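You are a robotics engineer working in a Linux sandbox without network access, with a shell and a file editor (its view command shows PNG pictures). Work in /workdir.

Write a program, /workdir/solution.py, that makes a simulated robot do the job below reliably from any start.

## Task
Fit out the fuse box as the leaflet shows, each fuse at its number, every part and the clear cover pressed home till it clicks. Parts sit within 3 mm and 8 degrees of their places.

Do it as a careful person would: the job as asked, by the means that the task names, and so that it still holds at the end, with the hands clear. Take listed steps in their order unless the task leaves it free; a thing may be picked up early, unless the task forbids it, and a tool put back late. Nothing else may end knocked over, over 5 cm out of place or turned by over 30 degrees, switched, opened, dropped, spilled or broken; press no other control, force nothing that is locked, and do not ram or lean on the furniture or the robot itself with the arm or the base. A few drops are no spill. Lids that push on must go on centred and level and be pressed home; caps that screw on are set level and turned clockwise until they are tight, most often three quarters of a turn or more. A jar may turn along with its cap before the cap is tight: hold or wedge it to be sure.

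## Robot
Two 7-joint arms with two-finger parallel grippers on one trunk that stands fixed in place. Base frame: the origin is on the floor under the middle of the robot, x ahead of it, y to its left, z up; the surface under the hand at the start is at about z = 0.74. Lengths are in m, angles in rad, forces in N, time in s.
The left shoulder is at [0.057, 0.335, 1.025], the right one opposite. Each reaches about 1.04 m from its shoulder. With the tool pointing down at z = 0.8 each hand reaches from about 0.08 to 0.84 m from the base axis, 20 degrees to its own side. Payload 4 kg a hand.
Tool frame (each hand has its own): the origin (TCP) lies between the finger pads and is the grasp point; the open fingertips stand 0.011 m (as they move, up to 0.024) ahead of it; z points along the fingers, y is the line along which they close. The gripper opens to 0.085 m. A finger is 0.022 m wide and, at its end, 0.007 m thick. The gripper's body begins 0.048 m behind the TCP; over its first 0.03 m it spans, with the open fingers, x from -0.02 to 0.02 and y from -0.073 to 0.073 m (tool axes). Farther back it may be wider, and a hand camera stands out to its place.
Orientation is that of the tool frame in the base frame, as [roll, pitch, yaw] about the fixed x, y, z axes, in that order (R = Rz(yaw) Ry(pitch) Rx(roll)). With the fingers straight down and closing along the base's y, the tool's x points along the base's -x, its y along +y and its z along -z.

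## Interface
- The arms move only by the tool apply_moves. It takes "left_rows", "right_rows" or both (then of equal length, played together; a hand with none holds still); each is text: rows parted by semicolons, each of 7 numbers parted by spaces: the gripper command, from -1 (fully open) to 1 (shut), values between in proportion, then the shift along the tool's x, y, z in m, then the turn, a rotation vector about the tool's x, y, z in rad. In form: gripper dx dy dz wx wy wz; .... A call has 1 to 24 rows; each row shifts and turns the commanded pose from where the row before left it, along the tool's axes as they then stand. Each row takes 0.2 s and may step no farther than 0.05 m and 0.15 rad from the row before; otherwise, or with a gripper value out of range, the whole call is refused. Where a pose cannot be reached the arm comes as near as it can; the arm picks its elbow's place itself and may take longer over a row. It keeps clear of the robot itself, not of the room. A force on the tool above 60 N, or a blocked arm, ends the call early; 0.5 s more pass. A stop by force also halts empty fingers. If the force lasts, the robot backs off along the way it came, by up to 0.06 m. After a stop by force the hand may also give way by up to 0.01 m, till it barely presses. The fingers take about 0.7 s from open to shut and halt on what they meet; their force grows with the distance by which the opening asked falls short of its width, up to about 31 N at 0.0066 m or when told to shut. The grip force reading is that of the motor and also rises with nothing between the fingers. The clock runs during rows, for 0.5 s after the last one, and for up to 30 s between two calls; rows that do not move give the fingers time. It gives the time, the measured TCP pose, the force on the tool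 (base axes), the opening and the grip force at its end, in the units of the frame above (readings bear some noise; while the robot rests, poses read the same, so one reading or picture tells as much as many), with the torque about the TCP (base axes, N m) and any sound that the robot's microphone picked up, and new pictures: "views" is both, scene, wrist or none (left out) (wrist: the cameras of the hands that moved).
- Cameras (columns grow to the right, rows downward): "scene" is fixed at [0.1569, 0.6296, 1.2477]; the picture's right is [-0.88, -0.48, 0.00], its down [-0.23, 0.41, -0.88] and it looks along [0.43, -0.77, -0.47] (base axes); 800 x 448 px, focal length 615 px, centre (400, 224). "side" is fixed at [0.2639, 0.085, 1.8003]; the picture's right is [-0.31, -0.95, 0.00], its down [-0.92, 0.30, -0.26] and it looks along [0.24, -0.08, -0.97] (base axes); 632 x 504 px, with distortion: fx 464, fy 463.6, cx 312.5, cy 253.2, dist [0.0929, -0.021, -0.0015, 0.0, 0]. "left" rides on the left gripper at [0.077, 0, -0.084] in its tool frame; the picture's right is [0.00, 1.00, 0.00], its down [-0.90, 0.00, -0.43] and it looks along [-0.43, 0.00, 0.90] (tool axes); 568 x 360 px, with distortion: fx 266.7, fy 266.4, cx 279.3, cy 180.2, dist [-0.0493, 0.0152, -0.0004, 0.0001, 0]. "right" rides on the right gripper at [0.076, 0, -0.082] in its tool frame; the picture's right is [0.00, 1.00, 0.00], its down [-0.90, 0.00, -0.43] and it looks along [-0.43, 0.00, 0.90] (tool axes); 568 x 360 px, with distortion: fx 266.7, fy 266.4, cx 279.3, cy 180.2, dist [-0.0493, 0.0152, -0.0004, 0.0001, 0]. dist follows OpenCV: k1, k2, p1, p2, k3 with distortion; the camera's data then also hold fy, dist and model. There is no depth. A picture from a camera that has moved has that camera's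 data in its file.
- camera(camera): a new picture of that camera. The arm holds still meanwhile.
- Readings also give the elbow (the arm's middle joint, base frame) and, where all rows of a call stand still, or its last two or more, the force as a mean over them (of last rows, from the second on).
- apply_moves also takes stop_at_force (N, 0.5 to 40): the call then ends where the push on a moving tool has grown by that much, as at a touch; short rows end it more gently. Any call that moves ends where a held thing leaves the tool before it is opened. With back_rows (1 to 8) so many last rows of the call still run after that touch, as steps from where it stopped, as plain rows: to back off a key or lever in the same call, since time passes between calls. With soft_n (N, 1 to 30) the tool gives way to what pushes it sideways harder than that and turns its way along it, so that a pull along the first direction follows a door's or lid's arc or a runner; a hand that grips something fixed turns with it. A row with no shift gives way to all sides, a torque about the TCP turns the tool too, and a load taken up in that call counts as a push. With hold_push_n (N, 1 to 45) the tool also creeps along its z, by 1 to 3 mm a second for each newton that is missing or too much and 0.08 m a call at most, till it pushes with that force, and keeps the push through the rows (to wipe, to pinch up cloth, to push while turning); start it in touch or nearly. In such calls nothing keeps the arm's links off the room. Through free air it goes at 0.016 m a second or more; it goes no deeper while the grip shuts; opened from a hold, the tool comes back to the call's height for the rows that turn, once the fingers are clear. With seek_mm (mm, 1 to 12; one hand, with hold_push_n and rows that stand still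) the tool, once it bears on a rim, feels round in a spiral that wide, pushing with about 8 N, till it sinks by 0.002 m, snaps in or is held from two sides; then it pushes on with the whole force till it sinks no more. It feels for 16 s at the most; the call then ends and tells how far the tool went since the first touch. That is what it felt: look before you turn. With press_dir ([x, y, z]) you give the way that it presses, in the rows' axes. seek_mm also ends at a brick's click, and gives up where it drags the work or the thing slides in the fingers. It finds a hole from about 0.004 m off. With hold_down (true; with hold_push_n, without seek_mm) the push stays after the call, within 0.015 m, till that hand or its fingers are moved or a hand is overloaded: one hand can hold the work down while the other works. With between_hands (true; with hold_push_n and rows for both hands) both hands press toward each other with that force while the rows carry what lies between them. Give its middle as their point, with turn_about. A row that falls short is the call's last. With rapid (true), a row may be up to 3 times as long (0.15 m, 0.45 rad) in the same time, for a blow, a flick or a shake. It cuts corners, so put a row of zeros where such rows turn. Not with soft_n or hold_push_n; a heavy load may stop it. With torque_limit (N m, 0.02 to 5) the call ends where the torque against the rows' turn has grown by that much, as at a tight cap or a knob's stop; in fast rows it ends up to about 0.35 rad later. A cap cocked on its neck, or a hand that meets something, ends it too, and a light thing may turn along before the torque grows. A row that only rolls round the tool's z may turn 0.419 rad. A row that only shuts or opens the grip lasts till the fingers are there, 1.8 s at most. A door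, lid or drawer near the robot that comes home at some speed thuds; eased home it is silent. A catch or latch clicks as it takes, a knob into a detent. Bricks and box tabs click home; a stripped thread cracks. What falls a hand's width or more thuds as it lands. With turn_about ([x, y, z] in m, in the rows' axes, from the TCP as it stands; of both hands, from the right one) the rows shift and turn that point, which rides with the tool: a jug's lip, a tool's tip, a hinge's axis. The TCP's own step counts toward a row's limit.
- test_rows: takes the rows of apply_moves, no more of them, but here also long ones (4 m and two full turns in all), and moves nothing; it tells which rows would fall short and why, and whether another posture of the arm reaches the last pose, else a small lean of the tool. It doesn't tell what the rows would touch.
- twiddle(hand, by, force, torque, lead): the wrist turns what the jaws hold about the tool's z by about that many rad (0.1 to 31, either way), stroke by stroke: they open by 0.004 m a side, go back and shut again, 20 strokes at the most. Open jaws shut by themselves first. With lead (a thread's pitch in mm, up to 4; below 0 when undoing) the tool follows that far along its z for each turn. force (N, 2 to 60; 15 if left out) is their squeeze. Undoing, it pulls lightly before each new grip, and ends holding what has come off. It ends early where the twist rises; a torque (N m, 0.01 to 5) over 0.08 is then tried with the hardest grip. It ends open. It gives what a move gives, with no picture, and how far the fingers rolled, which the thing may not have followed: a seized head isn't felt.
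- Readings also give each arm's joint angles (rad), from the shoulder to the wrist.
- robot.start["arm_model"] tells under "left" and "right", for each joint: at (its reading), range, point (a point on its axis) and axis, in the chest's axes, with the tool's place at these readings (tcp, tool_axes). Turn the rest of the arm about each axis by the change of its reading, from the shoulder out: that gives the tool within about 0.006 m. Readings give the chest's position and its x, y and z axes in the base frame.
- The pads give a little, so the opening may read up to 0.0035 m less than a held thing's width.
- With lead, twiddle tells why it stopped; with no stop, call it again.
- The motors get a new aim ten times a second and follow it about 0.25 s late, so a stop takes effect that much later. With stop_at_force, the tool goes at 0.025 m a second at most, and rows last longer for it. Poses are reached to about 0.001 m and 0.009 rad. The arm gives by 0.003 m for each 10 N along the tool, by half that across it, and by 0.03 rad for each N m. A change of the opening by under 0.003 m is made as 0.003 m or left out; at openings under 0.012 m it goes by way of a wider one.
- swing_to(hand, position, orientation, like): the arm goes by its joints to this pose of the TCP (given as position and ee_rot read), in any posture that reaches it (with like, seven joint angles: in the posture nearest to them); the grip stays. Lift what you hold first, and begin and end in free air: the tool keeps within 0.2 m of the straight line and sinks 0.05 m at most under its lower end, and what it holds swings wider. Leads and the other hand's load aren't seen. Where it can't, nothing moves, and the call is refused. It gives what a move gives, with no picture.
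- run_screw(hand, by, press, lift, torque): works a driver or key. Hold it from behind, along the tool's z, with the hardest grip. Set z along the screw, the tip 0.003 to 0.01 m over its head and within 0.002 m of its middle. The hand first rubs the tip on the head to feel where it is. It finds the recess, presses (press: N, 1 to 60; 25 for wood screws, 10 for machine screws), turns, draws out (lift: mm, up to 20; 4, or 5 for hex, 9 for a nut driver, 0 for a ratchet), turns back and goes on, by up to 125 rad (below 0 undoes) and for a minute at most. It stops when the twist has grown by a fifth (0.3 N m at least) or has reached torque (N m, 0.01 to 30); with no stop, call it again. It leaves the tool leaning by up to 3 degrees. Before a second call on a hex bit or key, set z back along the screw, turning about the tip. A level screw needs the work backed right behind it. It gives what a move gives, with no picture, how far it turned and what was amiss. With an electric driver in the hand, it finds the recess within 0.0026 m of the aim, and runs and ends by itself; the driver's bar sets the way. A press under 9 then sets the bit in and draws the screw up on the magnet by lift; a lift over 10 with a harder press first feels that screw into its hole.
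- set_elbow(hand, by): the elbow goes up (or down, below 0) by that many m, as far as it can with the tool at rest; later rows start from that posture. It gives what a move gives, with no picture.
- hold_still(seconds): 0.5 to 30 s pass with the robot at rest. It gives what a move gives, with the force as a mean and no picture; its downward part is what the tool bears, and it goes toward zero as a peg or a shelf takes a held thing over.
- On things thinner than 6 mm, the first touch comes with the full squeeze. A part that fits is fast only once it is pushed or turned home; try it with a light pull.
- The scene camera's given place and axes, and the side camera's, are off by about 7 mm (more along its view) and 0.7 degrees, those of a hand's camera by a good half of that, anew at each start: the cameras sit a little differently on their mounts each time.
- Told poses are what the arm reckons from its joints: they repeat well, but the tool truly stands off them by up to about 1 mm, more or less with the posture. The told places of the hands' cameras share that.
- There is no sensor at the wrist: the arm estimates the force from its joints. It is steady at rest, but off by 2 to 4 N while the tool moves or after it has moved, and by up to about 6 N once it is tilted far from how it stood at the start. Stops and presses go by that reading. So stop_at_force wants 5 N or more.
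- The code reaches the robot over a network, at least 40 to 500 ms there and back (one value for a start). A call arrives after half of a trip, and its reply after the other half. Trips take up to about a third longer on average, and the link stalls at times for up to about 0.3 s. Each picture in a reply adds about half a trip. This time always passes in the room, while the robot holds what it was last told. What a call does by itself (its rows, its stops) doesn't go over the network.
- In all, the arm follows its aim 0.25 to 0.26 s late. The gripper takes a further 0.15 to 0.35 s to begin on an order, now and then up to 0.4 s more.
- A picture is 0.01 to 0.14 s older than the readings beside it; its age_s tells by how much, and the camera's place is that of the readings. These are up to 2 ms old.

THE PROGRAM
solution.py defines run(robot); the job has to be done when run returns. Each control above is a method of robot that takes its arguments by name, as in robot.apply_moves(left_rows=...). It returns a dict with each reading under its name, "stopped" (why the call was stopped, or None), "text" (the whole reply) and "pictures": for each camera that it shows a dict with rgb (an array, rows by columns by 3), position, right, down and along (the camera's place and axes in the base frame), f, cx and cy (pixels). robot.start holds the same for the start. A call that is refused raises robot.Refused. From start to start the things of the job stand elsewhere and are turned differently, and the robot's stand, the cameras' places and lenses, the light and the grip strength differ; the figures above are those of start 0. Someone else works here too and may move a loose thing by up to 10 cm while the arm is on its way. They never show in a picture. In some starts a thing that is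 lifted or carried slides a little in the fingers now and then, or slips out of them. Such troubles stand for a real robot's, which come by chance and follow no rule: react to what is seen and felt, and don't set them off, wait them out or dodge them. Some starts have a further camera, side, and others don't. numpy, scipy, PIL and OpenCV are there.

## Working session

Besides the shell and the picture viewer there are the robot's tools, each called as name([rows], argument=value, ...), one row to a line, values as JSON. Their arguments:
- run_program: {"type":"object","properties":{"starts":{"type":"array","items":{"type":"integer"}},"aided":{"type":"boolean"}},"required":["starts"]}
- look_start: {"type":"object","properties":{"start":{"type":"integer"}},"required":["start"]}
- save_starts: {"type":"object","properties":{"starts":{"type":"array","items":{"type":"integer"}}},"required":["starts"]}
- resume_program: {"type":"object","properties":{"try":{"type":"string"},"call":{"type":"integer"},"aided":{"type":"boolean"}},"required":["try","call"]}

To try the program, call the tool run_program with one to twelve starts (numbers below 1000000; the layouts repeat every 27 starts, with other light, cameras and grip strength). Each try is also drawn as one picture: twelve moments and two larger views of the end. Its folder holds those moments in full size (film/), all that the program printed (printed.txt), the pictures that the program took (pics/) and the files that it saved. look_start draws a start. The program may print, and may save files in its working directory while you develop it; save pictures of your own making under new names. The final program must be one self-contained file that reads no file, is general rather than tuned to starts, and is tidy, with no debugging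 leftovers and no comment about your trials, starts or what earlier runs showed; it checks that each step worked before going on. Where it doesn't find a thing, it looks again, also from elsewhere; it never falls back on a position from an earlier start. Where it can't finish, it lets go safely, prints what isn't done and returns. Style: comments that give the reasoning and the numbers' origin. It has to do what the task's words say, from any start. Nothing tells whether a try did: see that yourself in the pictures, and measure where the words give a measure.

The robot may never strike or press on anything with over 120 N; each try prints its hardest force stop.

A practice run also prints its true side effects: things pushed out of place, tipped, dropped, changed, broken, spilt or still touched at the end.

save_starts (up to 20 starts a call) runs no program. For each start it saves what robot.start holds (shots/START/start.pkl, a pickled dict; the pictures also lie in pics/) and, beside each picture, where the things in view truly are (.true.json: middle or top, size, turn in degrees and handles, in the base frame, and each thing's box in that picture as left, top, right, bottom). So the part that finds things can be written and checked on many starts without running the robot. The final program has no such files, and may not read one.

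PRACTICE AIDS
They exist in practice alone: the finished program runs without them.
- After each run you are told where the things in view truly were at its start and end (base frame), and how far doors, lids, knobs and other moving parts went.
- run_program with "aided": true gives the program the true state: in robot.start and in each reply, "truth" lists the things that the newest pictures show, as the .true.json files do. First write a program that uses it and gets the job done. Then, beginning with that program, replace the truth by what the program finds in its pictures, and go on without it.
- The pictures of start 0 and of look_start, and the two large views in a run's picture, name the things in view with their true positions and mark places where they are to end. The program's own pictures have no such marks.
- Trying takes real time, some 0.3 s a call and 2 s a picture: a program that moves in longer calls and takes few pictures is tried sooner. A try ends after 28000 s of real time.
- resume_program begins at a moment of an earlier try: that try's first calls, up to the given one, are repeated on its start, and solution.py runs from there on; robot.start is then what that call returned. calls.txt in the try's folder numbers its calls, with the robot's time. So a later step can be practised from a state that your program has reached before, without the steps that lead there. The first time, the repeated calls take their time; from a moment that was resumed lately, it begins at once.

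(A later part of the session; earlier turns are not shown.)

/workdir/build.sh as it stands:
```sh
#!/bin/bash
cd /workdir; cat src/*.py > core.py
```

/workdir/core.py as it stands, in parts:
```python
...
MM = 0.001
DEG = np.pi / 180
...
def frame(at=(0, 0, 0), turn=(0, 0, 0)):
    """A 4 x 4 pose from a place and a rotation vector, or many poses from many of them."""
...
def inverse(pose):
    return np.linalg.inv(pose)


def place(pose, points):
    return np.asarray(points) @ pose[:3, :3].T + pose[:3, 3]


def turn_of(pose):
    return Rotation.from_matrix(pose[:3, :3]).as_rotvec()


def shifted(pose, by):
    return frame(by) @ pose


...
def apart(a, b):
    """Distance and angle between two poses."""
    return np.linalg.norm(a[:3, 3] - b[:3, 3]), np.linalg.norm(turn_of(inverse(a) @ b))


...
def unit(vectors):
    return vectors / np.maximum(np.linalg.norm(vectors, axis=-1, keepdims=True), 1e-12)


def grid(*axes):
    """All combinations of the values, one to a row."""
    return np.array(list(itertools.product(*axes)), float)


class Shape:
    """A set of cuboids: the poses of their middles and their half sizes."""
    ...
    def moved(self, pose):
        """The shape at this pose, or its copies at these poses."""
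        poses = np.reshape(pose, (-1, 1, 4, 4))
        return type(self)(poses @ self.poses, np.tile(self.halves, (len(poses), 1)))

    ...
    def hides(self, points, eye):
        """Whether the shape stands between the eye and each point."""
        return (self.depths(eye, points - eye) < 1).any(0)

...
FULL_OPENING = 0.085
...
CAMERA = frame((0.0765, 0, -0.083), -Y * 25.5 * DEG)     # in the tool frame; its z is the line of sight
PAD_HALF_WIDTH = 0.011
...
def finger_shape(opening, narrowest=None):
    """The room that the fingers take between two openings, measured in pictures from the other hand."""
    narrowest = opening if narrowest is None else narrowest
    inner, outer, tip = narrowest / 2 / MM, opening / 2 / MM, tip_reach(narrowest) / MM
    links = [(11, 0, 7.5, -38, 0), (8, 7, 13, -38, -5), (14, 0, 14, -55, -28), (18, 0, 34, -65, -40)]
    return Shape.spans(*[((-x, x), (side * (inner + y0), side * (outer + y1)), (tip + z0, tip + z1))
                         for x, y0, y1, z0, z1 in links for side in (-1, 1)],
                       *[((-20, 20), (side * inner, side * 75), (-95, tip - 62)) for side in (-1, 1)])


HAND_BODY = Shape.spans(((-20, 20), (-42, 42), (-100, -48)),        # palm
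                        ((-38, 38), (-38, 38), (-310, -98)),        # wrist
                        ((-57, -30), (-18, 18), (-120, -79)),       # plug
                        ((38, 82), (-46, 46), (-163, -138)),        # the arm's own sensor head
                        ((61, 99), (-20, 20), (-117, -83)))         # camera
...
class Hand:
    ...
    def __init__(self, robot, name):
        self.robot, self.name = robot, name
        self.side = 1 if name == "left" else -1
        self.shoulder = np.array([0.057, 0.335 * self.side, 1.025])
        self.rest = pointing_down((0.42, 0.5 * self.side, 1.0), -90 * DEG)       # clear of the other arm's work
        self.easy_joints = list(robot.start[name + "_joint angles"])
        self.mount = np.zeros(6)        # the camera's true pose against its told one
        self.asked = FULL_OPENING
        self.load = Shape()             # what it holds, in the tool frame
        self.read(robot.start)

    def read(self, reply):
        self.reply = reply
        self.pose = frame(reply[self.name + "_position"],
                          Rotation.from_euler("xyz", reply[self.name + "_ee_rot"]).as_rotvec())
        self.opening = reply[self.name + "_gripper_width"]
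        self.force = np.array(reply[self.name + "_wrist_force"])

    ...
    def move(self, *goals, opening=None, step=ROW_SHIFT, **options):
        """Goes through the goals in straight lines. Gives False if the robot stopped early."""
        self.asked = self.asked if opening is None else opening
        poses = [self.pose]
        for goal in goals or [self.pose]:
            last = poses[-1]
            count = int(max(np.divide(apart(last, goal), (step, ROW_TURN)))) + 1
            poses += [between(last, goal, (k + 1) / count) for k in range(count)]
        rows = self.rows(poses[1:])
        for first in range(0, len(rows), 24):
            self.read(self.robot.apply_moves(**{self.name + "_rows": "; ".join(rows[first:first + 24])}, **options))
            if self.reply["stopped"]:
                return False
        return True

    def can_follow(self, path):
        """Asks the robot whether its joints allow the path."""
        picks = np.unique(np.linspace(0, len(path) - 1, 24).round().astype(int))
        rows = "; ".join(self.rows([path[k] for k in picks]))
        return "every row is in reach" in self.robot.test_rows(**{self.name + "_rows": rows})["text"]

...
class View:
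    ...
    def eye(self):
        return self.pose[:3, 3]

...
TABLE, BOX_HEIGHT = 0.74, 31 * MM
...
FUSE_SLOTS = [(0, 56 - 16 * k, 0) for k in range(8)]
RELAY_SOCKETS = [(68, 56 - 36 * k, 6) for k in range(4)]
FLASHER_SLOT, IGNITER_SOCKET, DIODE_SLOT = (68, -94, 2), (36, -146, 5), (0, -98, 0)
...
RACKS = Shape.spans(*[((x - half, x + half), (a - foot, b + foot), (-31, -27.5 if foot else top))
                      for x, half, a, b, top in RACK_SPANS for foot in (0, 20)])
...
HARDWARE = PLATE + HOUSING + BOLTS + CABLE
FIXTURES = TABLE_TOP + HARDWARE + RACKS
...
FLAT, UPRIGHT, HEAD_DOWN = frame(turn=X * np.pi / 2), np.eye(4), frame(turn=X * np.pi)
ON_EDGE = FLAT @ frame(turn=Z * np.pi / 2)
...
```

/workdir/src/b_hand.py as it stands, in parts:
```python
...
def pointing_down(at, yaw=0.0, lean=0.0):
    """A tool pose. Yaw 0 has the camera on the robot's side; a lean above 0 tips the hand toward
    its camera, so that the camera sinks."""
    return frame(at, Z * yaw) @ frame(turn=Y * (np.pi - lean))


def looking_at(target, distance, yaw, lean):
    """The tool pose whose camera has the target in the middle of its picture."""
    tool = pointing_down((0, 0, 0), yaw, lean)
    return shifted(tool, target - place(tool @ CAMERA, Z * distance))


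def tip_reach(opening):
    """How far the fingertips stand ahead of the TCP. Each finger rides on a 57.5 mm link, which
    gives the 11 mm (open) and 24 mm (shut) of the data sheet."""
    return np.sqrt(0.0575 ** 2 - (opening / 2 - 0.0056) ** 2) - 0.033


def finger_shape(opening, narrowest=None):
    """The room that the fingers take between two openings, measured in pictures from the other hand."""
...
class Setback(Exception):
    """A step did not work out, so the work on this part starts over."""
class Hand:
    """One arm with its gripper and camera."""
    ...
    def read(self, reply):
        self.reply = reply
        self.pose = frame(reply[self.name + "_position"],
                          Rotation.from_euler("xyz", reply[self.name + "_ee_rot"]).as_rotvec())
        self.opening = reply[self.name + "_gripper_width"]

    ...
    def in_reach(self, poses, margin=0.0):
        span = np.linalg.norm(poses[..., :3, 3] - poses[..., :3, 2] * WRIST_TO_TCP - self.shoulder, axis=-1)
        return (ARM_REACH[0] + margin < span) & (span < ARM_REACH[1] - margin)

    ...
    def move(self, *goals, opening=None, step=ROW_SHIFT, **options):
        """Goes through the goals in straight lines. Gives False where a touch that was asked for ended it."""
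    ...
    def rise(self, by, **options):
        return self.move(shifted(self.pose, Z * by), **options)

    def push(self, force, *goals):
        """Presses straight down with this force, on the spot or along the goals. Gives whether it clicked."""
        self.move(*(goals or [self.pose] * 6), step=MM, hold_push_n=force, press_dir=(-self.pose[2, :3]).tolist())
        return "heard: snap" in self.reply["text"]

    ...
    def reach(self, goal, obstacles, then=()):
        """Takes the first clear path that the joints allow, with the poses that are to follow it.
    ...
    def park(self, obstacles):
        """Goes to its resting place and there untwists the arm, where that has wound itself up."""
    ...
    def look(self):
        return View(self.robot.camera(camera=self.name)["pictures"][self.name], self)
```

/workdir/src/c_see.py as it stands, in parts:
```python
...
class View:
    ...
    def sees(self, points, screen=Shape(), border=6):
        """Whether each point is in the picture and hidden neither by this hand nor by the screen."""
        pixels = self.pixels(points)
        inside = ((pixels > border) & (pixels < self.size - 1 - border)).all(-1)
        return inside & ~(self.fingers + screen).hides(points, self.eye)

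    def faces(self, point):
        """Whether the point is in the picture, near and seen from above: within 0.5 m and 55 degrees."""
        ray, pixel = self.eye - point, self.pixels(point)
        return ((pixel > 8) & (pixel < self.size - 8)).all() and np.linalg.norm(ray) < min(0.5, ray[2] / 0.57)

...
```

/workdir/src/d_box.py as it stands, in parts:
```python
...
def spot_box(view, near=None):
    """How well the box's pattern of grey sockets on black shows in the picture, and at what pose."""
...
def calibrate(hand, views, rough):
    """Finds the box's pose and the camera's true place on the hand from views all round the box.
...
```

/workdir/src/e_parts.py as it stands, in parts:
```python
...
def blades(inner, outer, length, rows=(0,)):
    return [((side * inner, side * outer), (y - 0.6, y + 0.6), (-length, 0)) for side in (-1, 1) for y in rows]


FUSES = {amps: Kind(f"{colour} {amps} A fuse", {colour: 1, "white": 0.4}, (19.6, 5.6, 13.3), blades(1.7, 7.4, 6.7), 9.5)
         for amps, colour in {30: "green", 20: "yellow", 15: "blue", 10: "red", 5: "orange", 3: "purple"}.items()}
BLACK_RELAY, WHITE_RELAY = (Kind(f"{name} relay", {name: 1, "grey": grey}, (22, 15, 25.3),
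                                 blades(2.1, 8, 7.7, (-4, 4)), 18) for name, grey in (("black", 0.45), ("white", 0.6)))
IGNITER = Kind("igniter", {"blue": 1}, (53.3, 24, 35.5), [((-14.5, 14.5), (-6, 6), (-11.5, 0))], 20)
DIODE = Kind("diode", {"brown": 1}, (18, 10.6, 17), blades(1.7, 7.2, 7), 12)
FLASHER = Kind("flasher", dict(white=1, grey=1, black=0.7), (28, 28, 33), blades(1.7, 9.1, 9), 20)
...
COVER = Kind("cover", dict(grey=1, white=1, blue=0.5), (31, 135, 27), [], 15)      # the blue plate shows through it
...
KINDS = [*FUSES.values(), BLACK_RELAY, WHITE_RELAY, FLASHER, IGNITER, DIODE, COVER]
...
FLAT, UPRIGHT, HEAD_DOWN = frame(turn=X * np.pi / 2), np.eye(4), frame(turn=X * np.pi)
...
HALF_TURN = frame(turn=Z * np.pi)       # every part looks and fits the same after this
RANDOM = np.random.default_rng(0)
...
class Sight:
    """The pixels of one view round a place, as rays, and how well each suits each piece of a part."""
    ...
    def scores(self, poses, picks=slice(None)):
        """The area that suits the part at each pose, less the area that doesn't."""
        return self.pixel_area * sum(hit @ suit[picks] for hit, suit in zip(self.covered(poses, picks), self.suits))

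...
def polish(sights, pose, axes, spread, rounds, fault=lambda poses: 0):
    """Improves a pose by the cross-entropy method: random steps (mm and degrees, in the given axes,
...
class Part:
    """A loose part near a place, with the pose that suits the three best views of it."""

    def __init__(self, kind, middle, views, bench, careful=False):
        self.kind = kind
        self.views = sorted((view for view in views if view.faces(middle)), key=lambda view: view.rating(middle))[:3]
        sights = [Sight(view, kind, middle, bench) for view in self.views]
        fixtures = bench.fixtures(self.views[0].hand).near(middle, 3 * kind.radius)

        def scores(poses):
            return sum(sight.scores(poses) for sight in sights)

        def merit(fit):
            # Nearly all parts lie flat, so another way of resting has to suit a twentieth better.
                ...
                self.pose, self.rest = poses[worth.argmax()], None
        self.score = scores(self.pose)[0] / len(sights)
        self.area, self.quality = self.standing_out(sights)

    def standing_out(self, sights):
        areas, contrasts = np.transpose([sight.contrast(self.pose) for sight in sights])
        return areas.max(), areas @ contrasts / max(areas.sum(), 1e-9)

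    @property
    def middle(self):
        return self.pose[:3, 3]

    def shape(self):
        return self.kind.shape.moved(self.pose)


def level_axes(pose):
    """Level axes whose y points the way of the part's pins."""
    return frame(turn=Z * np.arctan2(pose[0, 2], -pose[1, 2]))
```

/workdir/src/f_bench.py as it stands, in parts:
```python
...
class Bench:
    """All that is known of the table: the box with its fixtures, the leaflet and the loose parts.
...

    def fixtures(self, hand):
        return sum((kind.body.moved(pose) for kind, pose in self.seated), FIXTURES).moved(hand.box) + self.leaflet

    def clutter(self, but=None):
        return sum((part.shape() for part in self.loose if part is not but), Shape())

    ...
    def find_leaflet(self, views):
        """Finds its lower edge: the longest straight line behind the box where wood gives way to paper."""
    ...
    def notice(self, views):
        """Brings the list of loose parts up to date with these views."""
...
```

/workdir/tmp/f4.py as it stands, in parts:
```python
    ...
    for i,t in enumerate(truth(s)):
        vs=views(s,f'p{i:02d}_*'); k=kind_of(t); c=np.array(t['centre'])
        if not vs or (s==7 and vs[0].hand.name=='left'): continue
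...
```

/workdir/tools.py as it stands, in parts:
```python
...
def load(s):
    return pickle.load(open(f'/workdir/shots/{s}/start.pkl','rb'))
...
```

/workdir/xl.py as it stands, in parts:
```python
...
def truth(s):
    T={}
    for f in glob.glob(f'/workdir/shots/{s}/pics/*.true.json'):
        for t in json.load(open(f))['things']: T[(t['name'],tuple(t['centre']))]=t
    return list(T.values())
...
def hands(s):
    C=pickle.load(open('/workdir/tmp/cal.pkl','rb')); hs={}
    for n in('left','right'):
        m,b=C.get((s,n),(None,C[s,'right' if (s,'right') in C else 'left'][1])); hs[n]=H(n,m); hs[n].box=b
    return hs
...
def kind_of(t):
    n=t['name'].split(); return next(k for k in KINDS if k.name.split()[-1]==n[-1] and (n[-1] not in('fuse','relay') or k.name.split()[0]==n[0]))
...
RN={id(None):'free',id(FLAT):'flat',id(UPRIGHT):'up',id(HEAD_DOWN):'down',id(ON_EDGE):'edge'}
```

```bash
cd /workdir && python - <<'E'
p='src/e_parts.py'; s=open(p).read()
s=s.replace('''    def __init__(self, kind, middle, views, bench, careful=False):
        self.kind = kind
''','''    def __init__(self, kind, middle, views, bench, careful=False):
        self.kind, self.inspected = kind, careful
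''')
s=s.replace('''    @property
    def middle(self):
''','''    def track(self, view, bench):
        """Trims the pose to a new close view. Gives whether the part lies as was thought."""
        sight, before = Sight(view, self.kind, self.middle, bench), self.pose
        self.pose = polish([sight], before, np.eye(4), [1.5, 1.5, 0, 0, 0, 3], 10)
        distance, angle = apart(before, self.pose)
        if distance > 6 * MM or angle > 12 * DEG or self.standing_out([sight])[1] < 0.45:
            return False
        # Seen from afar, the wrong end may have been taken for the one with the pins.
        return self.inspected or sight.scores(self.pose)[0] > 0.93 * Part(self.kind, self.middle, [view], bench).score

    @property
    def middle(self):
''')
s=s.replace('''    """Level axes whose y points the way of the part's pins."""
    return frame(turn=Z * np.arctan2(pose[0, 2], -pose[1, 2]))''','''    """Level axes whose y points the way of the part's pins or, if it stands, of its own y."""
    way = -pose[:3, 2] if abs(pose[2, 2]) < 0.9 else pose[:3, 1]
    return frame(turn=Z * np.arctan2(-way[0], way[1]))''')
s=s.replace("blades(1.7, 7.4, 6.7), 9.5)","blades(1.7, 7.4, 6.7), 10.5)")
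open(p,'w').write(s)
E
cat > src/g_grips.py <<'E'


# ---------------------------------------------------------------- ways to grip

# The parts lie on their sides and go in upright. The hand can lean about 60 degrees with its camera
# on top before it meets the table, so it picks at 60 and is left with 30 for putting in.
SEATING_LEAN = 30 * DEG
BACK_OFF = frame(-Z * 0.055)        # from here the grasp point is in the middle of the hand's picture
SIDE_ROOM = 6 * MM                  # between each open finger and the part


def seating_grip(kind):
    """The tool's pose in the frame of a part that is to be put in. For a part that lies with its y
    axis down, one corner of each fingertip is on the table."""
    tool = pointing_down((0, 0, 0), np.pi / 2, 0 if kind is COVER else SEATING_LEAN)
    corner = np.array([0, PAD_HALF_WIDTH if kind is COVER else kind.thickness / 2, kind.grip - kind.height / 2])
    return shifted(tool, corner - place(tool, (-PAD_HALF_WIDTH, 0, tip_reach(kind.width))))


def ready_pose(kind, middle, axes):
    """A part's pose as seating_grip wants it, from its middle and its level axes."""
    return frame(middle) @ axes @ (UPRIGHT if kind is COVER else FLAT @ HALF_TURN)


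def cant(kind, poses):
    """How far each pose is tilted from lying flat or, for the cover, from standing."""
    up = poses[..., 2, :3]
    level = up[..., 2] if kind is COVER else np.hypot(up[..., 0], up[..., 1]) if kind is FLASHER else np.abs(up[..., 1])
    return np.arccos(np.clip(level, -1, 1))


def laying_leans(kind, held):
    """(cost, lean) for the two best leans of the hand for putting down what it holds like this.
    A part that is let go within 45 degrees of flat topples flat."""
    leans = np.arange(-60, 46, 2.5)
    cants = cant(kind, frame(turn=np.outer(np.pi - leans * DEG, Y)) @ held) / DEG
    costs = np.where(cants < 45, cants / 10, 7) + np.abs(leans) / 30
    gentle = np.where(np.abs(leans) <= max(0, abs(leans[costs.argmin()]) - 20), costs, np.inf)
    return [(costs[k], leans[k] * DEG) for k in {costs.argmin(), gentle.argmin()}]


def fetching_grips(part, hand, obstacles):
    """(cost, tool pose, opening) for each direction from which the hand can get hold of the part."""
    kind, pose = part.kind, part.pose
    if kind is FLASHER:     # it is round, so any level line across it will do
        pose = pose @ frame(turn=Z * np.arctan2(-pose[2, 0], pose[2, 1]))
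    corners, body = place(pose, kind.shape.corners()), place(pose, grid(*[np.linspace(-0.42, 0.42, 7)] * 3) * kind.size)
    near, grips = obstacles.near(part.middle, 0.3), []
    for axis, flip, lean, tilt in itertools.product(range(3), (-1, 1), (0, -20, 20, -40, 40), (0, -12, 12, -24, 24)):
        across = flip * pose[:3, axis]
        if abs(across[2]) > 0.65 or np.ptp(corners @ across) > FULL_OPENING - 3 * SIDE_ROOM:
            continue
        down, square = unit(across * across[2] - Z), frame(part.middle)
        square[:3, :3] = np.transpose([np.cross(across, down), across, down])
        square = square @ frame(turn=Y * lean * DEG)
        tool = square @ frame(turn=X * tilt * DEG)
        if not hand.in_reach(tool, 0.004):
            continue
        spans, width = place(inverse(tool), corners)[:, 1], np.ptp(corners @ across)
        # The fingertips go down to just above the body's lowest point, or less far; a tall part
        # is taken by its top 20 mm.
        tips = place(tool, grid((-PAD_HALF_WIDTH, PAD_HALF_WIDTH), (-width / 2 - 5 * MM, width / 2 + 5 * MM), [0]))
        low, high = np.sort(kind.body.moved(pose).corners()[:, 2])[[0, -1]]
        asides, lifts = grid(np.array([0, -4, 4, -8, 8, -11, 11]) * MM, np.array([0.8, 2, 4, 7]) * MM).T
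        depths = (max(low, high - 0.02) + lifts - tips[:, 2].min() - asides * tool[2, 0]) / tool[2, 2]
        middle = np.full(len(asides), (spans.min() + spans.max()) / 2)
        tools = tool @ frame(np.c_[asides, middle, depths - tip_reach(width)])
        # A good grip has much of the body between the pads, and evenly about its middle.
        x, _, z = place(inverse(tool), body).T
        inside = (np.abs(x - asides[:, None]) < PAD_HALF_WIDTH) & (z < depths[:, None])
        shares = inside.mean(1) * max(1, np.ptp(x) / 0.03)
        costs = 4 * (1 - np.minimum(shares, 1)) + np.abs(inside @ x) / np.maximum(inside.sum(1), 1) / (4 * MM)
        costs[shares < (0.6 if axis == 2 else 0.25)] = np.inf
        best = (np.inf,)
        for room, narrow in ((SIDE_ROOM, 0), (3.5 * MM, 0.7), (2 * MM, 2)):
            opening = np.ptp(spans) + 2 * room
            shape = finger_shape(opening, width) + HAND_BODY
            gaps = np.minimum.reduce([shape.gaps(tools @ frame(-Z * back), near, 4 * MM) for back in (0, 0.02, 0.055)])
            total = np.where(gaps > 0, costs + narrow + (4 - gaps / MM) * 0.7, np.inf)
            best = min(best, (total.min(), tools[total.argmin()], opening), key=lambda grip: grip[0])
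            if gaps[costs.argmin()] >= 4 * MM:
                break
        if np.isfinite(best[0]):
            # The squeeze turns the part square to the pads, which undoes the tilt.
            after = min(laying_leans(kind, inverse(square) @ pose))[0]
            grips.append((best[0] + after + abs(lean) / 60 + abs(tilt) / 8 + (axis == 2), *best[1:]))
    return grips
E
cat > src/h_work.py <<'E'


# ---------------------------------------------------------------- the job

# The leaflet's steps in order: what goes in, the middle of its socket's top, and how far above
# that the part's foot is when it is home (mm).
STEPS = [*zip((BLACK_RELAY, WHITE_RELAY, WHITE_RELAY, BLACK_RELAY), RELAY_SOCKETS, [-4.5] * 4),
         (FLASHER, FLASHER_SLOT, 0.7), (IGNITER, IGNITER_SOCKET, 0.5), (DIODE, DIODE_SLOT, 0.7),
         *zip((FUSES[amps] for amps in (30, 15, 10, 5, 20, 10, 3, 15)), FUSE_SLOTS, [0.7] * 8),
         (COVER, (0, 0, 0), -8)]
ATTEMPTS = 8


class Fitter:
    """Does the job. Either hand fetches a part and lays it in front of the box with its pins to the
    left; the right hand picks it up from there and puts it in."""

    def __init__(self, robot):
        self.left, self.right = self.hands = Hand(robot, "left"), Hand(robot, "right")
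        self.bench = Bench()
        self.last_seen = {}         # for each kind, where a search begins

    # ------------------------------------------------------------ getting about

    def obstacles(self, hand, but=None):
        other = self.right if hand is self.left else self.left
        unknown = Shape.spans(((150, 1200), (-900, 900), (700, 800)))     # nothing loose is 60 mm tall
        known = unknown if hand.box is None else self.bench.fixtures(hand) + self.bench.clutter(but)
        return known + other.shape().moved(other.pose)

    def arrive(self, hand, goal, then=()):
        """Brings the hand to the goal, with the other one out of the way. Gives whether it could."""
        if not hand.in_reach(np.array([goal, *then])).all():
            return False
        for other in self.hands:
            if other is not hand and not other.at(other.rest):
                other.park(self.obstacles(other))
        obstacles = self.obstacles(hand)
        return hand.shape().gaps(goal, obstacles)[0] > 2 * MM and hand.reach(goal, obstacles, then)

    def first_reached(self, hand, options):
        """Tries the options, each a goal and the poses after it, and again with the arm untwisted."""
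        for _ in range(2):
            for number, (goal, *then) in enumerate(options):
                if self.arrive(hand, goal, then):
                    return number
            hand.park(self.obstacles(hand))
        return None

    # ------------------------------------------------------------ looking

    def view_of(self, hand, target, distance, yaw, lean):
        """A picture of the target from that side (degrees, for the right hand; mirrored for the left), or None."""
        goal = looking_at(target, distance, -hand.side * yaw * DEG, lean * DEG)
        return hand.look() if self.arrive(hand, goal) else None

    def find_box(self):
        """Finds the box, and with it calibrates both cameras."""
        for hand in self.hands:
            hand.park(self.obstacles(hand))
        for x, y in grid((0.58, 0.43, 0.7), (-0.05, 0.15, -0.25)):
            view = self.view_of(self.right, np.array([x, y, TABLE]), 0.32, -180, -30)
            match, box = spot_box(view) if view else (0, None)
            if match > 0.45:        # the box matches by 0.55 to 0.7, anything else by 0.35 at most
                break
        else:
            return False
        rough = frame(np.r_[box[:2, 3], TABLE + BOX_HEIGHT], turn_of(box))
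        for hand in (self.right, self.left):
            views = []
            for distance in (0.19, 0.24):
                for yaw, lean in ((-270, 20), (-270, -10), (-180, -25), (-180, -50), (-90, -45), (-90, -10), (0, -5)):
                    view = self.view_of(hand, place(rough, (0.035, -0.04, 0)), distance, yaw, lean)
                    views += [view] if view else []
                if len(views) >= 4 and calibrate(hand, views, rough):
                    break
                hand.park(self.obstacles(hand))
            else:
                return False
            rough = frame(np.r_[hand.box[:2, 3], TABLE + BOX_HEIGHT], turn_of(hand.box))
        return True

    def survey_view(self, spot, again=False):
        """A picture from 0.3 m above the spot, by the hand on that side; the second time from elsewhere."""
        hand = self.left if spot[1] > 0 else self.right
        sides = [(-180, -22), (-180, -40), (-90, -25)] if spot[0] > 0.5 else [(-90, -25), (0, -20), (-180, -10)]
        for yaw, lean in sides[again:]:
            view = self.view_of(hand, np.r_[spot, TABLE], 0.3, yaw, lean)
            if view:
                return [view]
        return []

    def survey(self):
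        """Finds the leaflet and the loose parts."""
        views = []
        for ys in ((0.12, 0.36), (-0.1, -0.33, -0.56)):
            for column, x in enumerate((0.4, 0.58, 0.75)):
                for y in ys[::(-1) ** column]:
                    views += self.survey_view((x, y))
        self.bench.find_leaflet(views)
        self.bench.notice(views)

    def locate(self, kind):
        """A loose part of this kind, searched for if none is known."""
        spots = grid((0.36, 0.48, 0.6, 0.74), np.arange(-0.6, 0.5, 0.2))
        last = self.last_seen.get(kind, self.right.box[:3, 3])[:2]
        spots = [last, *spots[np.linalg.norm(spots - last, axis=1).argsort()]]
        for again, spot in itertools.product((False, True), spots):
            parts = [part for part in self.bench.loose if part.kind is kind]
            if parts:
                return min(parts, key=lambda part: np.linalg.norm(part.middle[:2] - last) - part.quality)
            self.bench.notice(self.survey_view(spot, again))
        return None

    def inspect(self, part):
        """Fits the part anew to close views from three sides. Gives it, or None where it is gone."""
        middle, views = part.middle, []
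        hand = self.left if middle[1] > 0.03 else self.right
        sides = [*grid(np.arange(-315, 1, 45), (10, -55)), (-180, -25), (-90, -25), (-180, -45), (-135, -40), (-225, -40)]
        goals = [looking_at(middle, 0.18, yaw * DEG, lean * DEG) for yaw, lean in sides]
        fixtures = self.bench.fixtures(hand) + self.bench.clutter(part)
        goals = [goal for goal in goals if not fixtures.hides(middle[None] + 2 * MM * Z, (goal @ CAMERA)[:3, 3])[0]]

        def likeness(goal):
            # The first view is to face the pins, each further one to differ from those before.
            sight = (goal @ CAMERA)[:3, 2]
            alike = max((sight @ view.pose[:3, 2] for view in views), default=-sight @ part.pose[:3, 2])
            return alike + 0.03 * apart(goal, hand.pose)[1]

        while goals and len(views) < 3:
            if self.arrive(hand, goals.pop(np.argmin([likeness(goal) for goal in goals]))):
                views.append(hand.look())
        self.bench.loose.remove(part)
        self.last_seen[part.kind] = middle
        if views:
            part = Part(part.kind, middle, views, self.bench, careful=True)
            if part.quality > 0.55 and np.linalg.norm(part.middle - middle) < part.kind.radius:
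                self.bench.loose.append(part)
                return part
            self.bench.notice(views)
        return None

    # ------------------------------------------------------------ picking up and putting down

    def approach(self, hand, part, grips):
        """Brings the open hand before the first of the grips that it can reach, and looks at the part
        from there. Gives that grip, as the part now lies."""
        hand.asked = grips[0][1]
        number = self.first_reached(hand, [(tool @ BACK_OFF, tool) for tool, _ in grips])
        if number is None:
            return None
        tool, opening = grips[number]
        hand.move(tool @ BACK_OFF, opening=opening)
        view, before = hand.look(), part.pose
        if not part.track(view, self.bench):
            part.pose, part.rest, part.inspected = before, None, False
            raise Setback("it does not lie as was thought")
        return part.pose @ inverse(before) @ tool

    def grip(self, hand, part):
        """Shuts the fingers on the part and checks that they hold it. Notes how it sits in them."""
        hand.move(opening=0)
        pose = inverse(hand.pose) @ part.pose
        axis = pose[1, :3] * (1, 1, 0) if part.kind is FLASHER and abs(pose[1, 2]) < 0.7 else np.eye(3)[np.abs(pose[1, :3]).argmax()]
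        across = pose[:3, :3] @ unit(axis) * np.sign(pose[1, :3] @ axis)
        pose = frame(pose[:3, 3], np.cross(across, Y)) @ frame(turn=turn_of(pose))
        spans = place(pose, part.kind.shape.corners())[:, 1]
        width = part.kind.width if part.kind is FLASHER and not axis[2] else np.ptp(spans)
        if not -3.5 * MM < hand.opening - width < 2.5 * MM:
            hand.move(opening=max(width, hand.opening) + SIDE_ROOM)
            part.rest, part.inspected = None, False
            raise Setback("the fingers did not close on it as planned")
        hand.kind, hand.held = part.kind, shifted(pose, -Y * (spans.min() + spans.max()) / 2)
        self.bench.loose.remove(part)
        self.last_seen[part.kind] = part.middle

    def let_go(self, hand, rise):
        hand.kind = hand.held = None
        hand.move(opening=hand.opening + 2 * 4 * MM)
        hand.rise(rise)

    def fetch(self, part):
        """Takes the part wherever it lies and lays it ready for the right hand."""
        for hand in sorted(self.hands, key=lambda hand: -hand.side * (part.middle[1] - 0.03)):
            obstacles = self.bench.clutter(part) + (HARDWARE + RACKS).moved(hand.box) + self.bench.leaflet + self.bench.seated_shape(hand)
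            grips = sorted(fetching_grips(part, hand, obstacles), key=lambda grip: grip[0] + RANDOM.uniform(0, 0.3))
            tool = self.approach(hand, part, [grip[1:] for grip in grips[:16]]) if grips else None
            if tool is not None:
                break
        else:
            part.inspected = False
            raise Setback("no hand can get at it")
        hand.move(tool @ frame(-Z * 0.015))
        hand.move(tool, stop_at_force=7)
        self.grip(hand, part)
        hand.rise(0.045)
        self.lay_down(hand)

    def stages(self, kind):
        """(cost, pose) of the free places before the box where the right hand could pick up such a part."""
        hand = self.right
        x, y, heading = grid(np.arange(-0.21, -0.1, 0.02), np.arange(-0.24, 0.22, 0.03), (0, -20, 20)).T
        height = (kind.height if kind is COVER else kind.thickness) / 2
        axes = hand.box @ frame(np.c_[x, y, np.full(len(x), height - BOX_HEIGHT)], np.outer(heading * DEG, Z))
        poses = axes @ ready_pose(kind, (0, 0, 0), np.eye(4))
        tools = poses @ seating_grip(kind)
        things = self.bench.clutter() + (HARDWARE + RACKS).moved(hand.box)
        shape = finger_shape(kind.width + 2 * SIDE_ROOM, kind.width) + HAND_BODY
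        room = np.minimum(shape.gaps(tools, things, 0.02), kind.shape.gaps(poses, things, 0.045) - 0.025)
        costs = (np.hypot(axes[:, 0, 3] - 0.42, axes[:, 1, 3] - 0.05) * 8 + np.abs(heading) / 40 + (0.02 - room) * 100
                 + RANDOM.uniform(0, 0.3, len(x)))
        return [(costs[k], axes[k]) for k in costs.argsort() if room[k] > 3 * MM and hand.in_reach(tools[k], 0.04)]

    def lay_down(self, hand):
        """Lays the held part on a free place, and looks how it came to lie."""
        kind, shape, options = hand.kind, hand.shape(), []
        for (cost, stage), (effort, lean), turn in itertools.product(self.stages(kind)[:8], laying_leans(kind, hand.held),
                                                                     (0, -90, 90, 180)):
            tool = pointing_down((0, 0, 0), 0, lean)
            pose = tool @ hand.held
            tool = stage @ frame(turn=Z * turn * DEG) @ inverse(frame(pose[:3, 3]) @ level_axes(pose)) @ tool
            bearing = finger_shape(hand.opening) + kind.shape.moved(hand.held)
            low = bearing.moved(tool).corners()[:, 2].min()
            if kind is FLASHER and cant(kind, pose) < 10 * DEG:
                low = min(finger_shape(hand.opening).moved(tool).corners()[:, 2].min(), stage[2, 3] - kind.width / 2)
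            tool = shifted(tool, Z * (hand.box[2, 3] - BOX_HEIGHT - low))
            options.append((cost + effort + 5 * (turn != 0), tool))
        things = self.bench.clutter() + (HARDWARE + RACKS).moved(hand.box)
        tools = [tool for _, tool in sorted(options, key=lambda option: option[0])
                 if hand.in_reach(tool) and shape.gaps(tool, things)[0] > 8 * MM][:24]
        number = self.first_reached(hand, [(shifted(tool, Z * 0.03), tool) for tool in tools])
        if number is None:
            raise Setback("there is no place to put it down")
        hand.move(shifted(tools[number], Z * 0.008))
        hand.move(shifted(tools[number], -Z * MM), step=4 * MM, stop_at_force=5)
        self.last_seen[kind] = (hand.pose @ hand.held)[:3, 3]
        self.let_go(hand, 0.055)
        self.bench.notice([hand.look()])

    def pick(self, part):
        """Takes the part in the seating grip. Gives False, and leaves it, where it doesn't lie ready for that."""
        hand, kind = self.right, part.kind
        if part.rest is not (UPRIGHT if kind is COVER else FLAT) or part.crowded:
            return False
        axes = level_axes(part.pose)
        axes = axes @ HALF_TURN if kind is COVER and axes[1, 1] < 0 else axes
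        tool, opening = ready_pose(kind, part.middle, axes) @ seating_grip(kind), kind.width + 2 * SIDE_ROOM
        things = self.bench.clutter(part) + (HARDWARE + RACKS).moved(hand.box) + self.bench.leaflet
        room = (finger_shape(opening, kind.width) + HAND_BODY).gaps([tool, tool @ BACK_OFF], things).min()
        if axes[1, 1] < 0.6 or room < 2 * MM or not hand.in_reach(tool, 0.02):
            return False
        tool = self.approach(hand, part, [(tool, opening)])
        if tool is None:
            return False
        hand.move(shifted(tool, Z * 6 * MM))
        if kind is COVER:
            hand.move(tool)
        else:
            # The table gives the height more exactly than the arm's reckoning does, so the fingertips rest on it.
            for _ in range(3):      # friction in the joints may pass for a touch
                hand.move(shifted(tool, -Z * 5 * MM), step=1.5 * MM, stop_at_force=6)
                if hand.pose[2, 3] < tool[2, 3] + 2 * MM:
                    break
        self.grip(hand, part)
        if kind is not COVER:
            corner = place(hand.pose, (-PAD_HALF_WIDTH, 0, tip_reach(kind.width)))
            pose = hand.pose @ hand.held
            hand.held = inverse(hand.pose) @ shifted(pose, Z * (corner[2] + kind.thickness / 2 - pose[2, 3]))
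        hand.rise(0.045)
        return True

    # ------------------------------------------------------------ putting in

    def insert(self, home):
        """Puts the held part into its socket, as far as the grip allows. Gives whether it clicked."""
        hand, kind = self.right, self.right.kind
        home = min((home, home @ HALF_TURN), key=lambda pose: (pose @ inverse(hand.held))[1, 0])
        tool, travel = home @ inverse(hand.held), (22 * MM if kind is COVER else kind.pin_length)
        above = shifted(tool, Z * (travel + 0.025))
        before = shifted(above, (hand.box[0, 3] - 0.11 - home[0, 3], 0, 0.01))
        if self.first_reached(hand, [(before, above, tool)]) is None:
            raise Setback("the arm cannot reach the socket")
        hand.look()
        if not self.arrive(hand, above, [tool]):
            raise Setback("the arm cannot reach the socket")
        for aside in (0, 1.5, -1.5):
            aim = shifted(tool, np.array([-1.2, aside, 0]) * MM)
            hand.move(shifted(aim, Z * (travel + 2.5 * MM)), step=0.01)
            hand.move(shifted(aim, Z * (travel + 2.5 * MM)))
            hand.look()
            clicked = hand.push(14)
            if not clicked and hand.pose[2, 3] > tool[2, 3] + 2.5 * MM:
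                clicked = hand.push(14, *[shifted(hand.pose, X * x * MM) for x in (-3, 3, 0)])
            if not clicked and hand.pose[2, 3] < tool[2, 3] + travel / 2:
                clicked = hand.push(24)
            hand.look()
            if clicked or hand.pose[2, 3] < tool[2, 3] + 2.5 * MM:
                return clicked
            hand.move(shifted(aim, Z * (travel + 0.015)))
        hand.move(above, before)
        raise Setback("it does not go in")

    def press(self, kind, home):
        """Presses on the part's top with the shut fingertips. Gives whether it clicked, and how far the top is above home."""
        hand = self.right
        tool = pointing_down(place(home, Z * kind.height / 2) + Z * tip_reach(0), turn_of(hand.box)[2] + np.pi / 2)
        hand.asked = 0
        hand.move(shifted(tool, Z * 0.02))
        hand.move(shifted(tool, Z * 0.007 - X * MM))
        clicked = hand.push(16) or hand.push(30)
        height = hand.pose[2, 3] - tool[2, 3]
        hand.rise(0.03)
        return clicked, height

    def seat(self, kind, home):
        """One attempt at getting a part of this kind home. Gives whether it is done."""
        for _ in range(5):
            part = self.locate(kind)
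            if part is None:
                raise Setback("it is not to be found")
            if not part.inspected and (part.crowded or kind is FLASHER or part.rest is not (UPRIGHT if kind is COVER else FLAT)):
                part = self.inspect(part)
            if part and self.pick(part):
                break
            if part:
                self.fetch(part)
        else:
            raise Setback("it will not lie ready")
        clicked = self.insert(self.right.box @ home)
        self.let_go(self.right, kind.height + 8 * MM)
        pressed, height = self.press(kind, self.right.box @ home)
        print(f"{kind.name}: clicked {clicked} {pressed}, height {height / MM:.1f}")
        self.bench.seated.append((kind, home))
        return True

    def recover(self):
        """Empties the hands and brings them clear of the work."""
        for hand in self.hands:
            if hand.kind and hand.opening < NO_PART:
                self.last_seen[hand.kind] = hand.pose[:3, 3]
                hand.kind = hand.held = None
            if hand.pose[2, 3] < 0.83:
                hand.rise(0.04)
            if hand.kind:
                self.lay_down(hand)

    def fit_out(self, steps=STEPS):
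        """Does the leaflet's steps in order. Gives the names of the parts that are not in."""
        missing = []
        for kind, socket, foot in steps:
            home = frame(np.array(socket) * MM + Z * (foot * MM + kind.height / 2))
            for _ in range(ATTEMPTS):
                try:
                    self.recover()
                    if self.seat(kind, home):
                        break
                except Setback as setback:
                    print(f"{kind.name}: {setback}")
            else:
                missing.append(kind.name)
        return missing


def run(robot):
    fitter = Fitter(robot)
    if fitter.find_box():
        fitter.survey()
        missing = fitter.fit_out()
        print("Not fitted: " + ", ".join(missing) if missing else "All parts are fitted.")
    else:
        print("Nothing is fitted: the fuse box was not found.")
    for hand in fitter.hands:
        hand.park(fitter.obstacles(hand))
E
python - <<'E'
p='/workdir/src/f_bench.py'; s=open(p).read()
s=s.replace('''    def fixtures(self, hand):
        return sum((kind.body.moved(pose) for kind, pose in self.seated), FIXTURES).moved(hand.box) + self.leaflet
''','''    def seated_shape(self, hand):
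        return sum((kind.body.moved(hand.box @ pose) for kind, pose in self.seated), Shape())

    def fixtures(self, hand):
        return FIXTURES.moved(hand.box) + self.seated_shape(hand) + self.leaflet
''')
open(p,'w').write(s)
E
./build.sh; cat > tmp/g1.py <<'E'
import sys; sys.path.insert(0,'/workdir')
from xl import *
class Rb: start=pickle.load(open('/workdir/shots/0/start.pkl','rb'))
for s in map(int,sys.argv[1:]):
    F=Fitter(Rb); B=F.bench; hs=hands(s); F.left.box=hs['left'].box; F.right.box=hs['right'].box
    f=f'/workdir/tmp/parts{s}.pkl'
    if not os.path.exists(f):
        B.find_leaflet(views(s,'sv*')); P=[]
        for i,t in enumerate(truth(s)):
            vs=views(s,f'p{i:02d}_*'); k=kind_of(t); c=np.array(t['centre'])
            if not vs: continue
            o=[v for v in views(s,'p*') if v.hand.name==vs[0].hand.name and v.faces(c) and v.sees(c+grid([-.02,.02],[-.02,.02],[0])).all() and np.linalg.norm(v.eye-c)<.23]
            o.sort(key=lambda v:max(unit(v.eye-c)@unit(w.eye-c) for w in vs)); vs+=o[:1]
            p=Part(k,c,vs,B,True); P.append((KINDS.index(k),p.pose,RN[id(p.rest)]))
        pickle.dump((P,B.leaflet.poses,B.leaflet.halves),open(f,'wb'))
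    P,a,b=pickle.load(open(f,'rb')); B.leaflet=Shape(a,b)
    for k,pose,r in P:
        p=Part.__new__(Part); p.kind=KINDS[k]; p.pose=pose; p.r=r; B.loose.append(p)
    t0=time.time(); out=[]
    for p in B.loose:
        h=F.left if p.middle[1]>.03 else F.right
        G=sorted(fetching_grips(p,h,B.clutter(p)+(HARDWARE+RACKS).moved(h.box)+B.leaflet),key=lambda g:g[0])
        if not G: print(s,'  NONE',p.kind.name,p.r,p.middle); continue
        c,T,o=G[0]; l=inverse(p.pose)@T
        if c>3.2: print(s,'  ',p.kind.name,p.r,p.middle,f'cost {c:.1f} n {len(G)} axis',np.abs(l[:3,1]).argmax(),'lean',round(np.arccos(-T[2,2])/DEG),'open',round(o*1e3))
    st=[F.stages(k) for k in (BLACK_RELAY,IGNITER,FUSES[5])]
    print(s,f'{time.time()-t0:.0f}s stages',[(len(x),x[0][1][:2,3]) if x else None for x in st])
E
cat tmp/two.sh; bash tmp/two.sh tmp/g1.py
```

```text
export OMP_NUM_THREADS=1 OPENBLAS_NUM_THREADS=1; cd /workdir
(python3 $1 1 2 6 9 11 > tmp/o1 2>&1 & python3 $1 7 14 15 20 23 26 > tmp/o2 2>&1; wait); cat tmp/o1 tmp/o2 | cut -c1-220
1    purple 3 A fuse up [0.63 0.21 0.76] cost 4.8 n 70 axis 0 lean 40 open 32
1    black relay edge [ 0.84 -0.35  0.75] cost 4.9 n 8 axis 2 lean 40 open 45
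1 9s stages [(131, array([ 0.4 , -0.02])), (113, array([ 0.4 , -0.05])), (139, array([ 0.4 , -0.02]))]
2    green 30 A fuse free [0.68 0.3  0.76] cost 4.3 n 64 axis 0 lean 40 open 32
2    purple 3 A fuse free [0.68 0.26 0.76] cost 4.3 n 62 axis 0 lean 40 open 32
2    blue 15 A fuse free [0.7  0.37 0.74] cost 4.5 n 6 axis 2 lean 6 open 32
2    black relay flat [0.74 0.03 0.75] cost 3.2 n 10 axis 0 lean 20 open 34
2    diode flat [ 0.76 -0.2   0.74] cost 3.5 n 2 axis 2 lean 20 open 36
2 8s stages [(108, array([0.43, 0.06])), (87, array([0.43, 0.06])), (112, array([0.41, 0.06]))]
6    red 10 A fuse free [0.54 0.3  0.76] cost 4.4 n 92 axis 0 lean 21 open 32
6    white relay flat [ 0.68 -0.2   0.75] cost 7.5 n 4 axis 0 lean 12 open 32
6    flasher flat [ 0.8  -0.31  0.75] cost 5.2 n 4 axis 0 lean 12 open 45
6 7s stages [(113, array([0.4 , 0.04])), (108, array([0.4 , 0.04])), (116, array([0.4 , 0.04]))]
9    green 30 A fuse up [0.63 0.3  0.76] cost 4.3 n 76 axis 0 lean 40 open 32
9    black relay free [ 0.67 -0.16  0.75] cost 7.2 n 6 axis 0 lean 17 open 41
9 7s stages [(35, array([0.34, 0.15])), (18, array([0.34, 0.12])), (42, array([0.34, 0.15]))]
11    blue 15 A fuse free [0.53 0.31 0.76] cost 4.2 n 84 axis 0 lean 40 open 32
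11    yellow 20 A fuse free [0.53 0.22 0.75] cost 4.5 n 13 axis 2 lean 5 open 32
11    purple 3 A fuse up [0.63 0.31 0.76] cost 4.3 n 76 axis 0 lean 40 open 32
11    blue 15 A fuse flat [0.66 0.4  0.74] cost 5.2 n 2 axis 2 lean 0 open 32
11 9s stages [(132, array([0.4 , 0.05])), (115, array([0.4 , 0.05])), (139, array([0.4 , 0.05]))]
7    blue 15 A fuse flat [0.31 0.28 0.74] cost 4.3 n 6 axis 0 lean 12 open 32
7    red 10 A fuse edge [0.43 0.24 0.75] cost 3.9 n 78 axis 2 lean 40 open 32
7    purple 3 A fuse free [0.63 0.31 0.77] cost 3.4 n 80 axis 0 lean 41 open 32
7    blue 15 A fuse up [0.59 0.39 0.75] cost 4.5 n 84 axis 0 lean 20 open 32
7    flasher flat [ 0.79 -0.19  0.75] cost 3.6 n 15 axis 0 lean 20 open 40
7 11s stages [(88, array([0.36, 0.08])), (71, array([0.36, 0.08])), (97, array([0.36, 0.08]))]
14    green 30 A fuse free [0.68 0.3  0.76] cost 4.7 n 60 axis 0 lean 40 open 32
14    red 10 A fuse free [0.58 0.3  0.76] cost 4.1 n 86 axis 0 lean 40 open 32
14    black relay free [ 0.58 -0.22  0.75] cost 3.5 n 10 axis 2 lean 0 open 45
14    cover up [0.78 0.23 0.75] cost 3.8 n 18 axis 0 lean 20 open 43
14 9s stages [(101, array([0.39, 0.06])), (80, array([ 0.47, -0.12])), (109, array([0.39, 0.06]))]
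15    green 30 A fuse free [0.67 0.32 0.75] cost 3.5 n 20 axis 0 lean 23 open 32
15    diode up [ 0.6  -0.26  0.76] cost 3.3 n 89 axis 0 lean 40 open 30
15 9s stages [(57, array([0.43, 0.04])), (46, array([0.39, 0.07])), (60, array([0.41, 0.04]))]
20    green 30 A fuse up [0.68 0.3  0.76] cost 4.3 n 60 axis 0 lean 40 open 32
20    flasher free [ 0.71 -0.22  0.76] cost 3.6 n 20 axis 1 lean 0 open 40
20 6s stages [(88, array([0.39, 0.06])), (60, array([0.39, 0.06])), (99, array([0.39, 0.06]))]
23    yellow 20 A fuse free [0.54 0.19 0.76] cost 4.2 n 99 axis 0 lean 40 open 32
23    diode free [ 0.67 -0.22  0.75] cost 14.0 n 2 axis 0 lean 43 open 32
23 7s stages [(73, array([0.38, 0.01])), (57, array([ 0.4 , -0.02])), (79, array([0.38, 0.01]))]
26    green 30 A fuse up [0.63 0.4  0.76] cost 4.3 n 76 axis 0 lean 40 open 32
26    orange 5 A fuse flat [0.34 0.34 0.74] cost 3.4 n 4 axis 0 lean 20 open 32
26    blue 15 A fuse free [0.6  0.47 0.75] cost 6.9 n 6 axis 0 lean 17 open 27
26    cover up [0.81 0.34 0.75] cost 3.8 n 14 axis 0 lean 20 open 43
26 8s stages [(103, array([0.4 , 0.04])), (85, array([0.4 , 0.04])), (112, array([0.4 , 0.04]))]
```

```bash
cd /workdir && cat > dev.py <<'E'
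# development harness: logs every robot call to log.txt, pickles the views, keeps the tool's output short
import os
os.environ.setdefault('OMP_NUM_THREADS','1'); os.environ.setdefault('OPENBLAS_NUM_THREADS','1')
import sys,pickle,time,traceback,builtins,re
import core
from core import *
cv2.setNumThreads(1)
np.set_printoptions(suppress=True,precision=1,linewidth=200)
S=dict(n=0,F=None,clock=0,t0=time.time())
def log(*a):
    with open('log.txt','a') as f: builtins.print(*a,file=f)
def say(*a): log(f"## {S['n']} t={S['clock']:.0f} cpu={time.process_time():.0f} real={time.time()-S['t0']:.0f}",*a)
core.print=say
def where():
    return '/'.join(f.name for f in traceback.extract_stack() if f.filename.endswith('core.py') and f.name not in('run','fit_out','seat','move','<genexpr>','arrive','reach','look'))
class Proxy:
    def __init__(s,r): s.r=r; s.start=r.start; s.Refused=r.Refused
    def __getattr__(s,name):
        def call(**k):
            S['n']+=1
            try: r=getattr(s.r,name)(**k)
            except s.r.Refused as e: log(S['n'],where(),name,'REFUSED',str(e)[:200]); raise
            F=S['F']
            if name=='test_rows':
                if 'every row' not in r['text']: log(S['n'],where(),'no:',r['text'][:110].replace('\n','|'))
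                return r
            S['clock']=r.get('clock',S['clock'])
            hn=k.get('hand') or k.get('camera') or ('left' if 'left_rows' in k else 'right'); h=getattr(F,hn)
            if name=='camera':
                pickle.dump(dict(pic=r['pictures'][hn],p=h.pose[:3,3],R=h.pose[:3,:3],w=h.opening,hand=hn,mount=h.mount.copy(),box=h.box,held=h.held,kind=h.kind and KINDS.index(h.kind),where=where(),truth=r.get('truth'),
                    seated=[(KINDS.index(k),p) for k,p in F.bench.seated],loose=[(KINDS.index(p.kind),p.pose) for p in F.bench.loose],leaflet=(F.bench.leaflet.poses,F.bench.leaflet.halves)),open(f"v{S['n']:04d}.pkl",'wb'))
                t=''
                if h.kind and r.get('truth'):
                    T=r['truth']; T=T['things'] if isinstance(T,dict) else T; P=h.pose@h.held; c=place(P,-Z*h.kind.pin_length/2)
                    q=min(T,key=lambda q:np.linalg.norm(q['centre']-c),default=None)
                    if q: t=f"truth-model {(q['centre']-c)*1e3} {q['name']} yaw {q.get('yaw')} tilt {q.get('tilt')} | model yaw {np.arctan2(P[1,0],P[0,0])/DEG:.0f} tilt {np.arccos(P[2,2].clip(-1,1))/DEG:.0f}"
                log(S['n'],where(),'look',t); return r
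            opt={a:b for a,b in k.items() if a in('stop_at_force','hold_push_n')}
            heard=[l for l in r['text'].split('\n') if 'heard' in l]
            p=np.array(r[hn+'_position'])*1e3; extra=''
            if h.kind and h.box is not None and 'insert' in where():
                P=frame(p/1e3,Rotation.from_euler('xyz',r[hn+'_ee_rot']).as_rotvec())@h.held; extra=f"foot {place(inverse(h.box)@P,-Z*h.kind.height/2)*1e3}"
            log(S['n'],f"{S['clock']:.0f}s",where(),hn[0],name if name!='apply_moves' else len(k[hn+'_rows'].split(';')),*opt.values(),p,f"w{r[hn+'_gripper_width']*1e3:.1f}",'F',np.array(r[hn+'_wrist_force']).round(),extra,*heard,(r['stopped'] or '')[8:90],
                np.array(r[hn+'_joint angles']) if where().endswith(('first_reached','park')) else '')
            return r
        return call
_init=Fitter.__init__
def init(self,robot): _init(self,robot); S['F']=self
Fitter.__init__=init
RN={id(None):'free',id(FLAT):'flat',id(UPRIGHT):'up',id(HEAD_DOWN):'down',id(ON_EDGE):'edge'}
def desc(p): return f"{p.kind.name} {p.middle*1e3} {RN[id(p.rest)]} head {turn_of(level_axes(p.pose))[2]/DEG:.0f} cant {cant(p.kind,p.pose)/DEG:.0f} q {p.quality:.2f} cr {int(p.crowded)}"+(f" roll {np.arcsin(p.pose[2,0])/DEG:.0f}" if p.kind is FLASHER else '')
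_notice=Bench.notice
def notice(self,views):
    old=list(self.loose); _notice(self,views)
    for p in old:
        if p not in self.loose: log('   gone',desc(p))
    for p in self.loose:
        if p not in old: log('   new',desc(p))
Bench.notice=notice
_track=Part.track
def track(self,view,bench):
    b=self.pose; r=_track(self,view,bench); log('   track',r,desc(self),'moved',(self.middle-b[:3,3])*1e3,f'{apart(b,self.pose)[1]/DEG:.1f}'); return r
Part.track=track
_insp=Fitter.inspect
def insp(self,part):
    r=_insp(self,part); log('   inspected',r and desc(r)); return r
Fitter.inspect=insp
def start_no(): return int(os.getcwd().split('start')[-1])
def main(robot,steps=None):
    if steps is not None: core.Fitter.fit_out.__defaults__=([STEPS[k] for k in steps],)
    try: core.run(Proxy(robot))
    except Exception: say(traceback.format_exc()); builtins.print(traceback.format_exc()[-400:])
    say('end')
E
cat > solution.py <<'E'
import sys; sys.path.insert(0,'/workdir')
import dev
def run(robot): dev.main(robot,[0,4,5,6,7,15])
E
```

```text
(no output)
```

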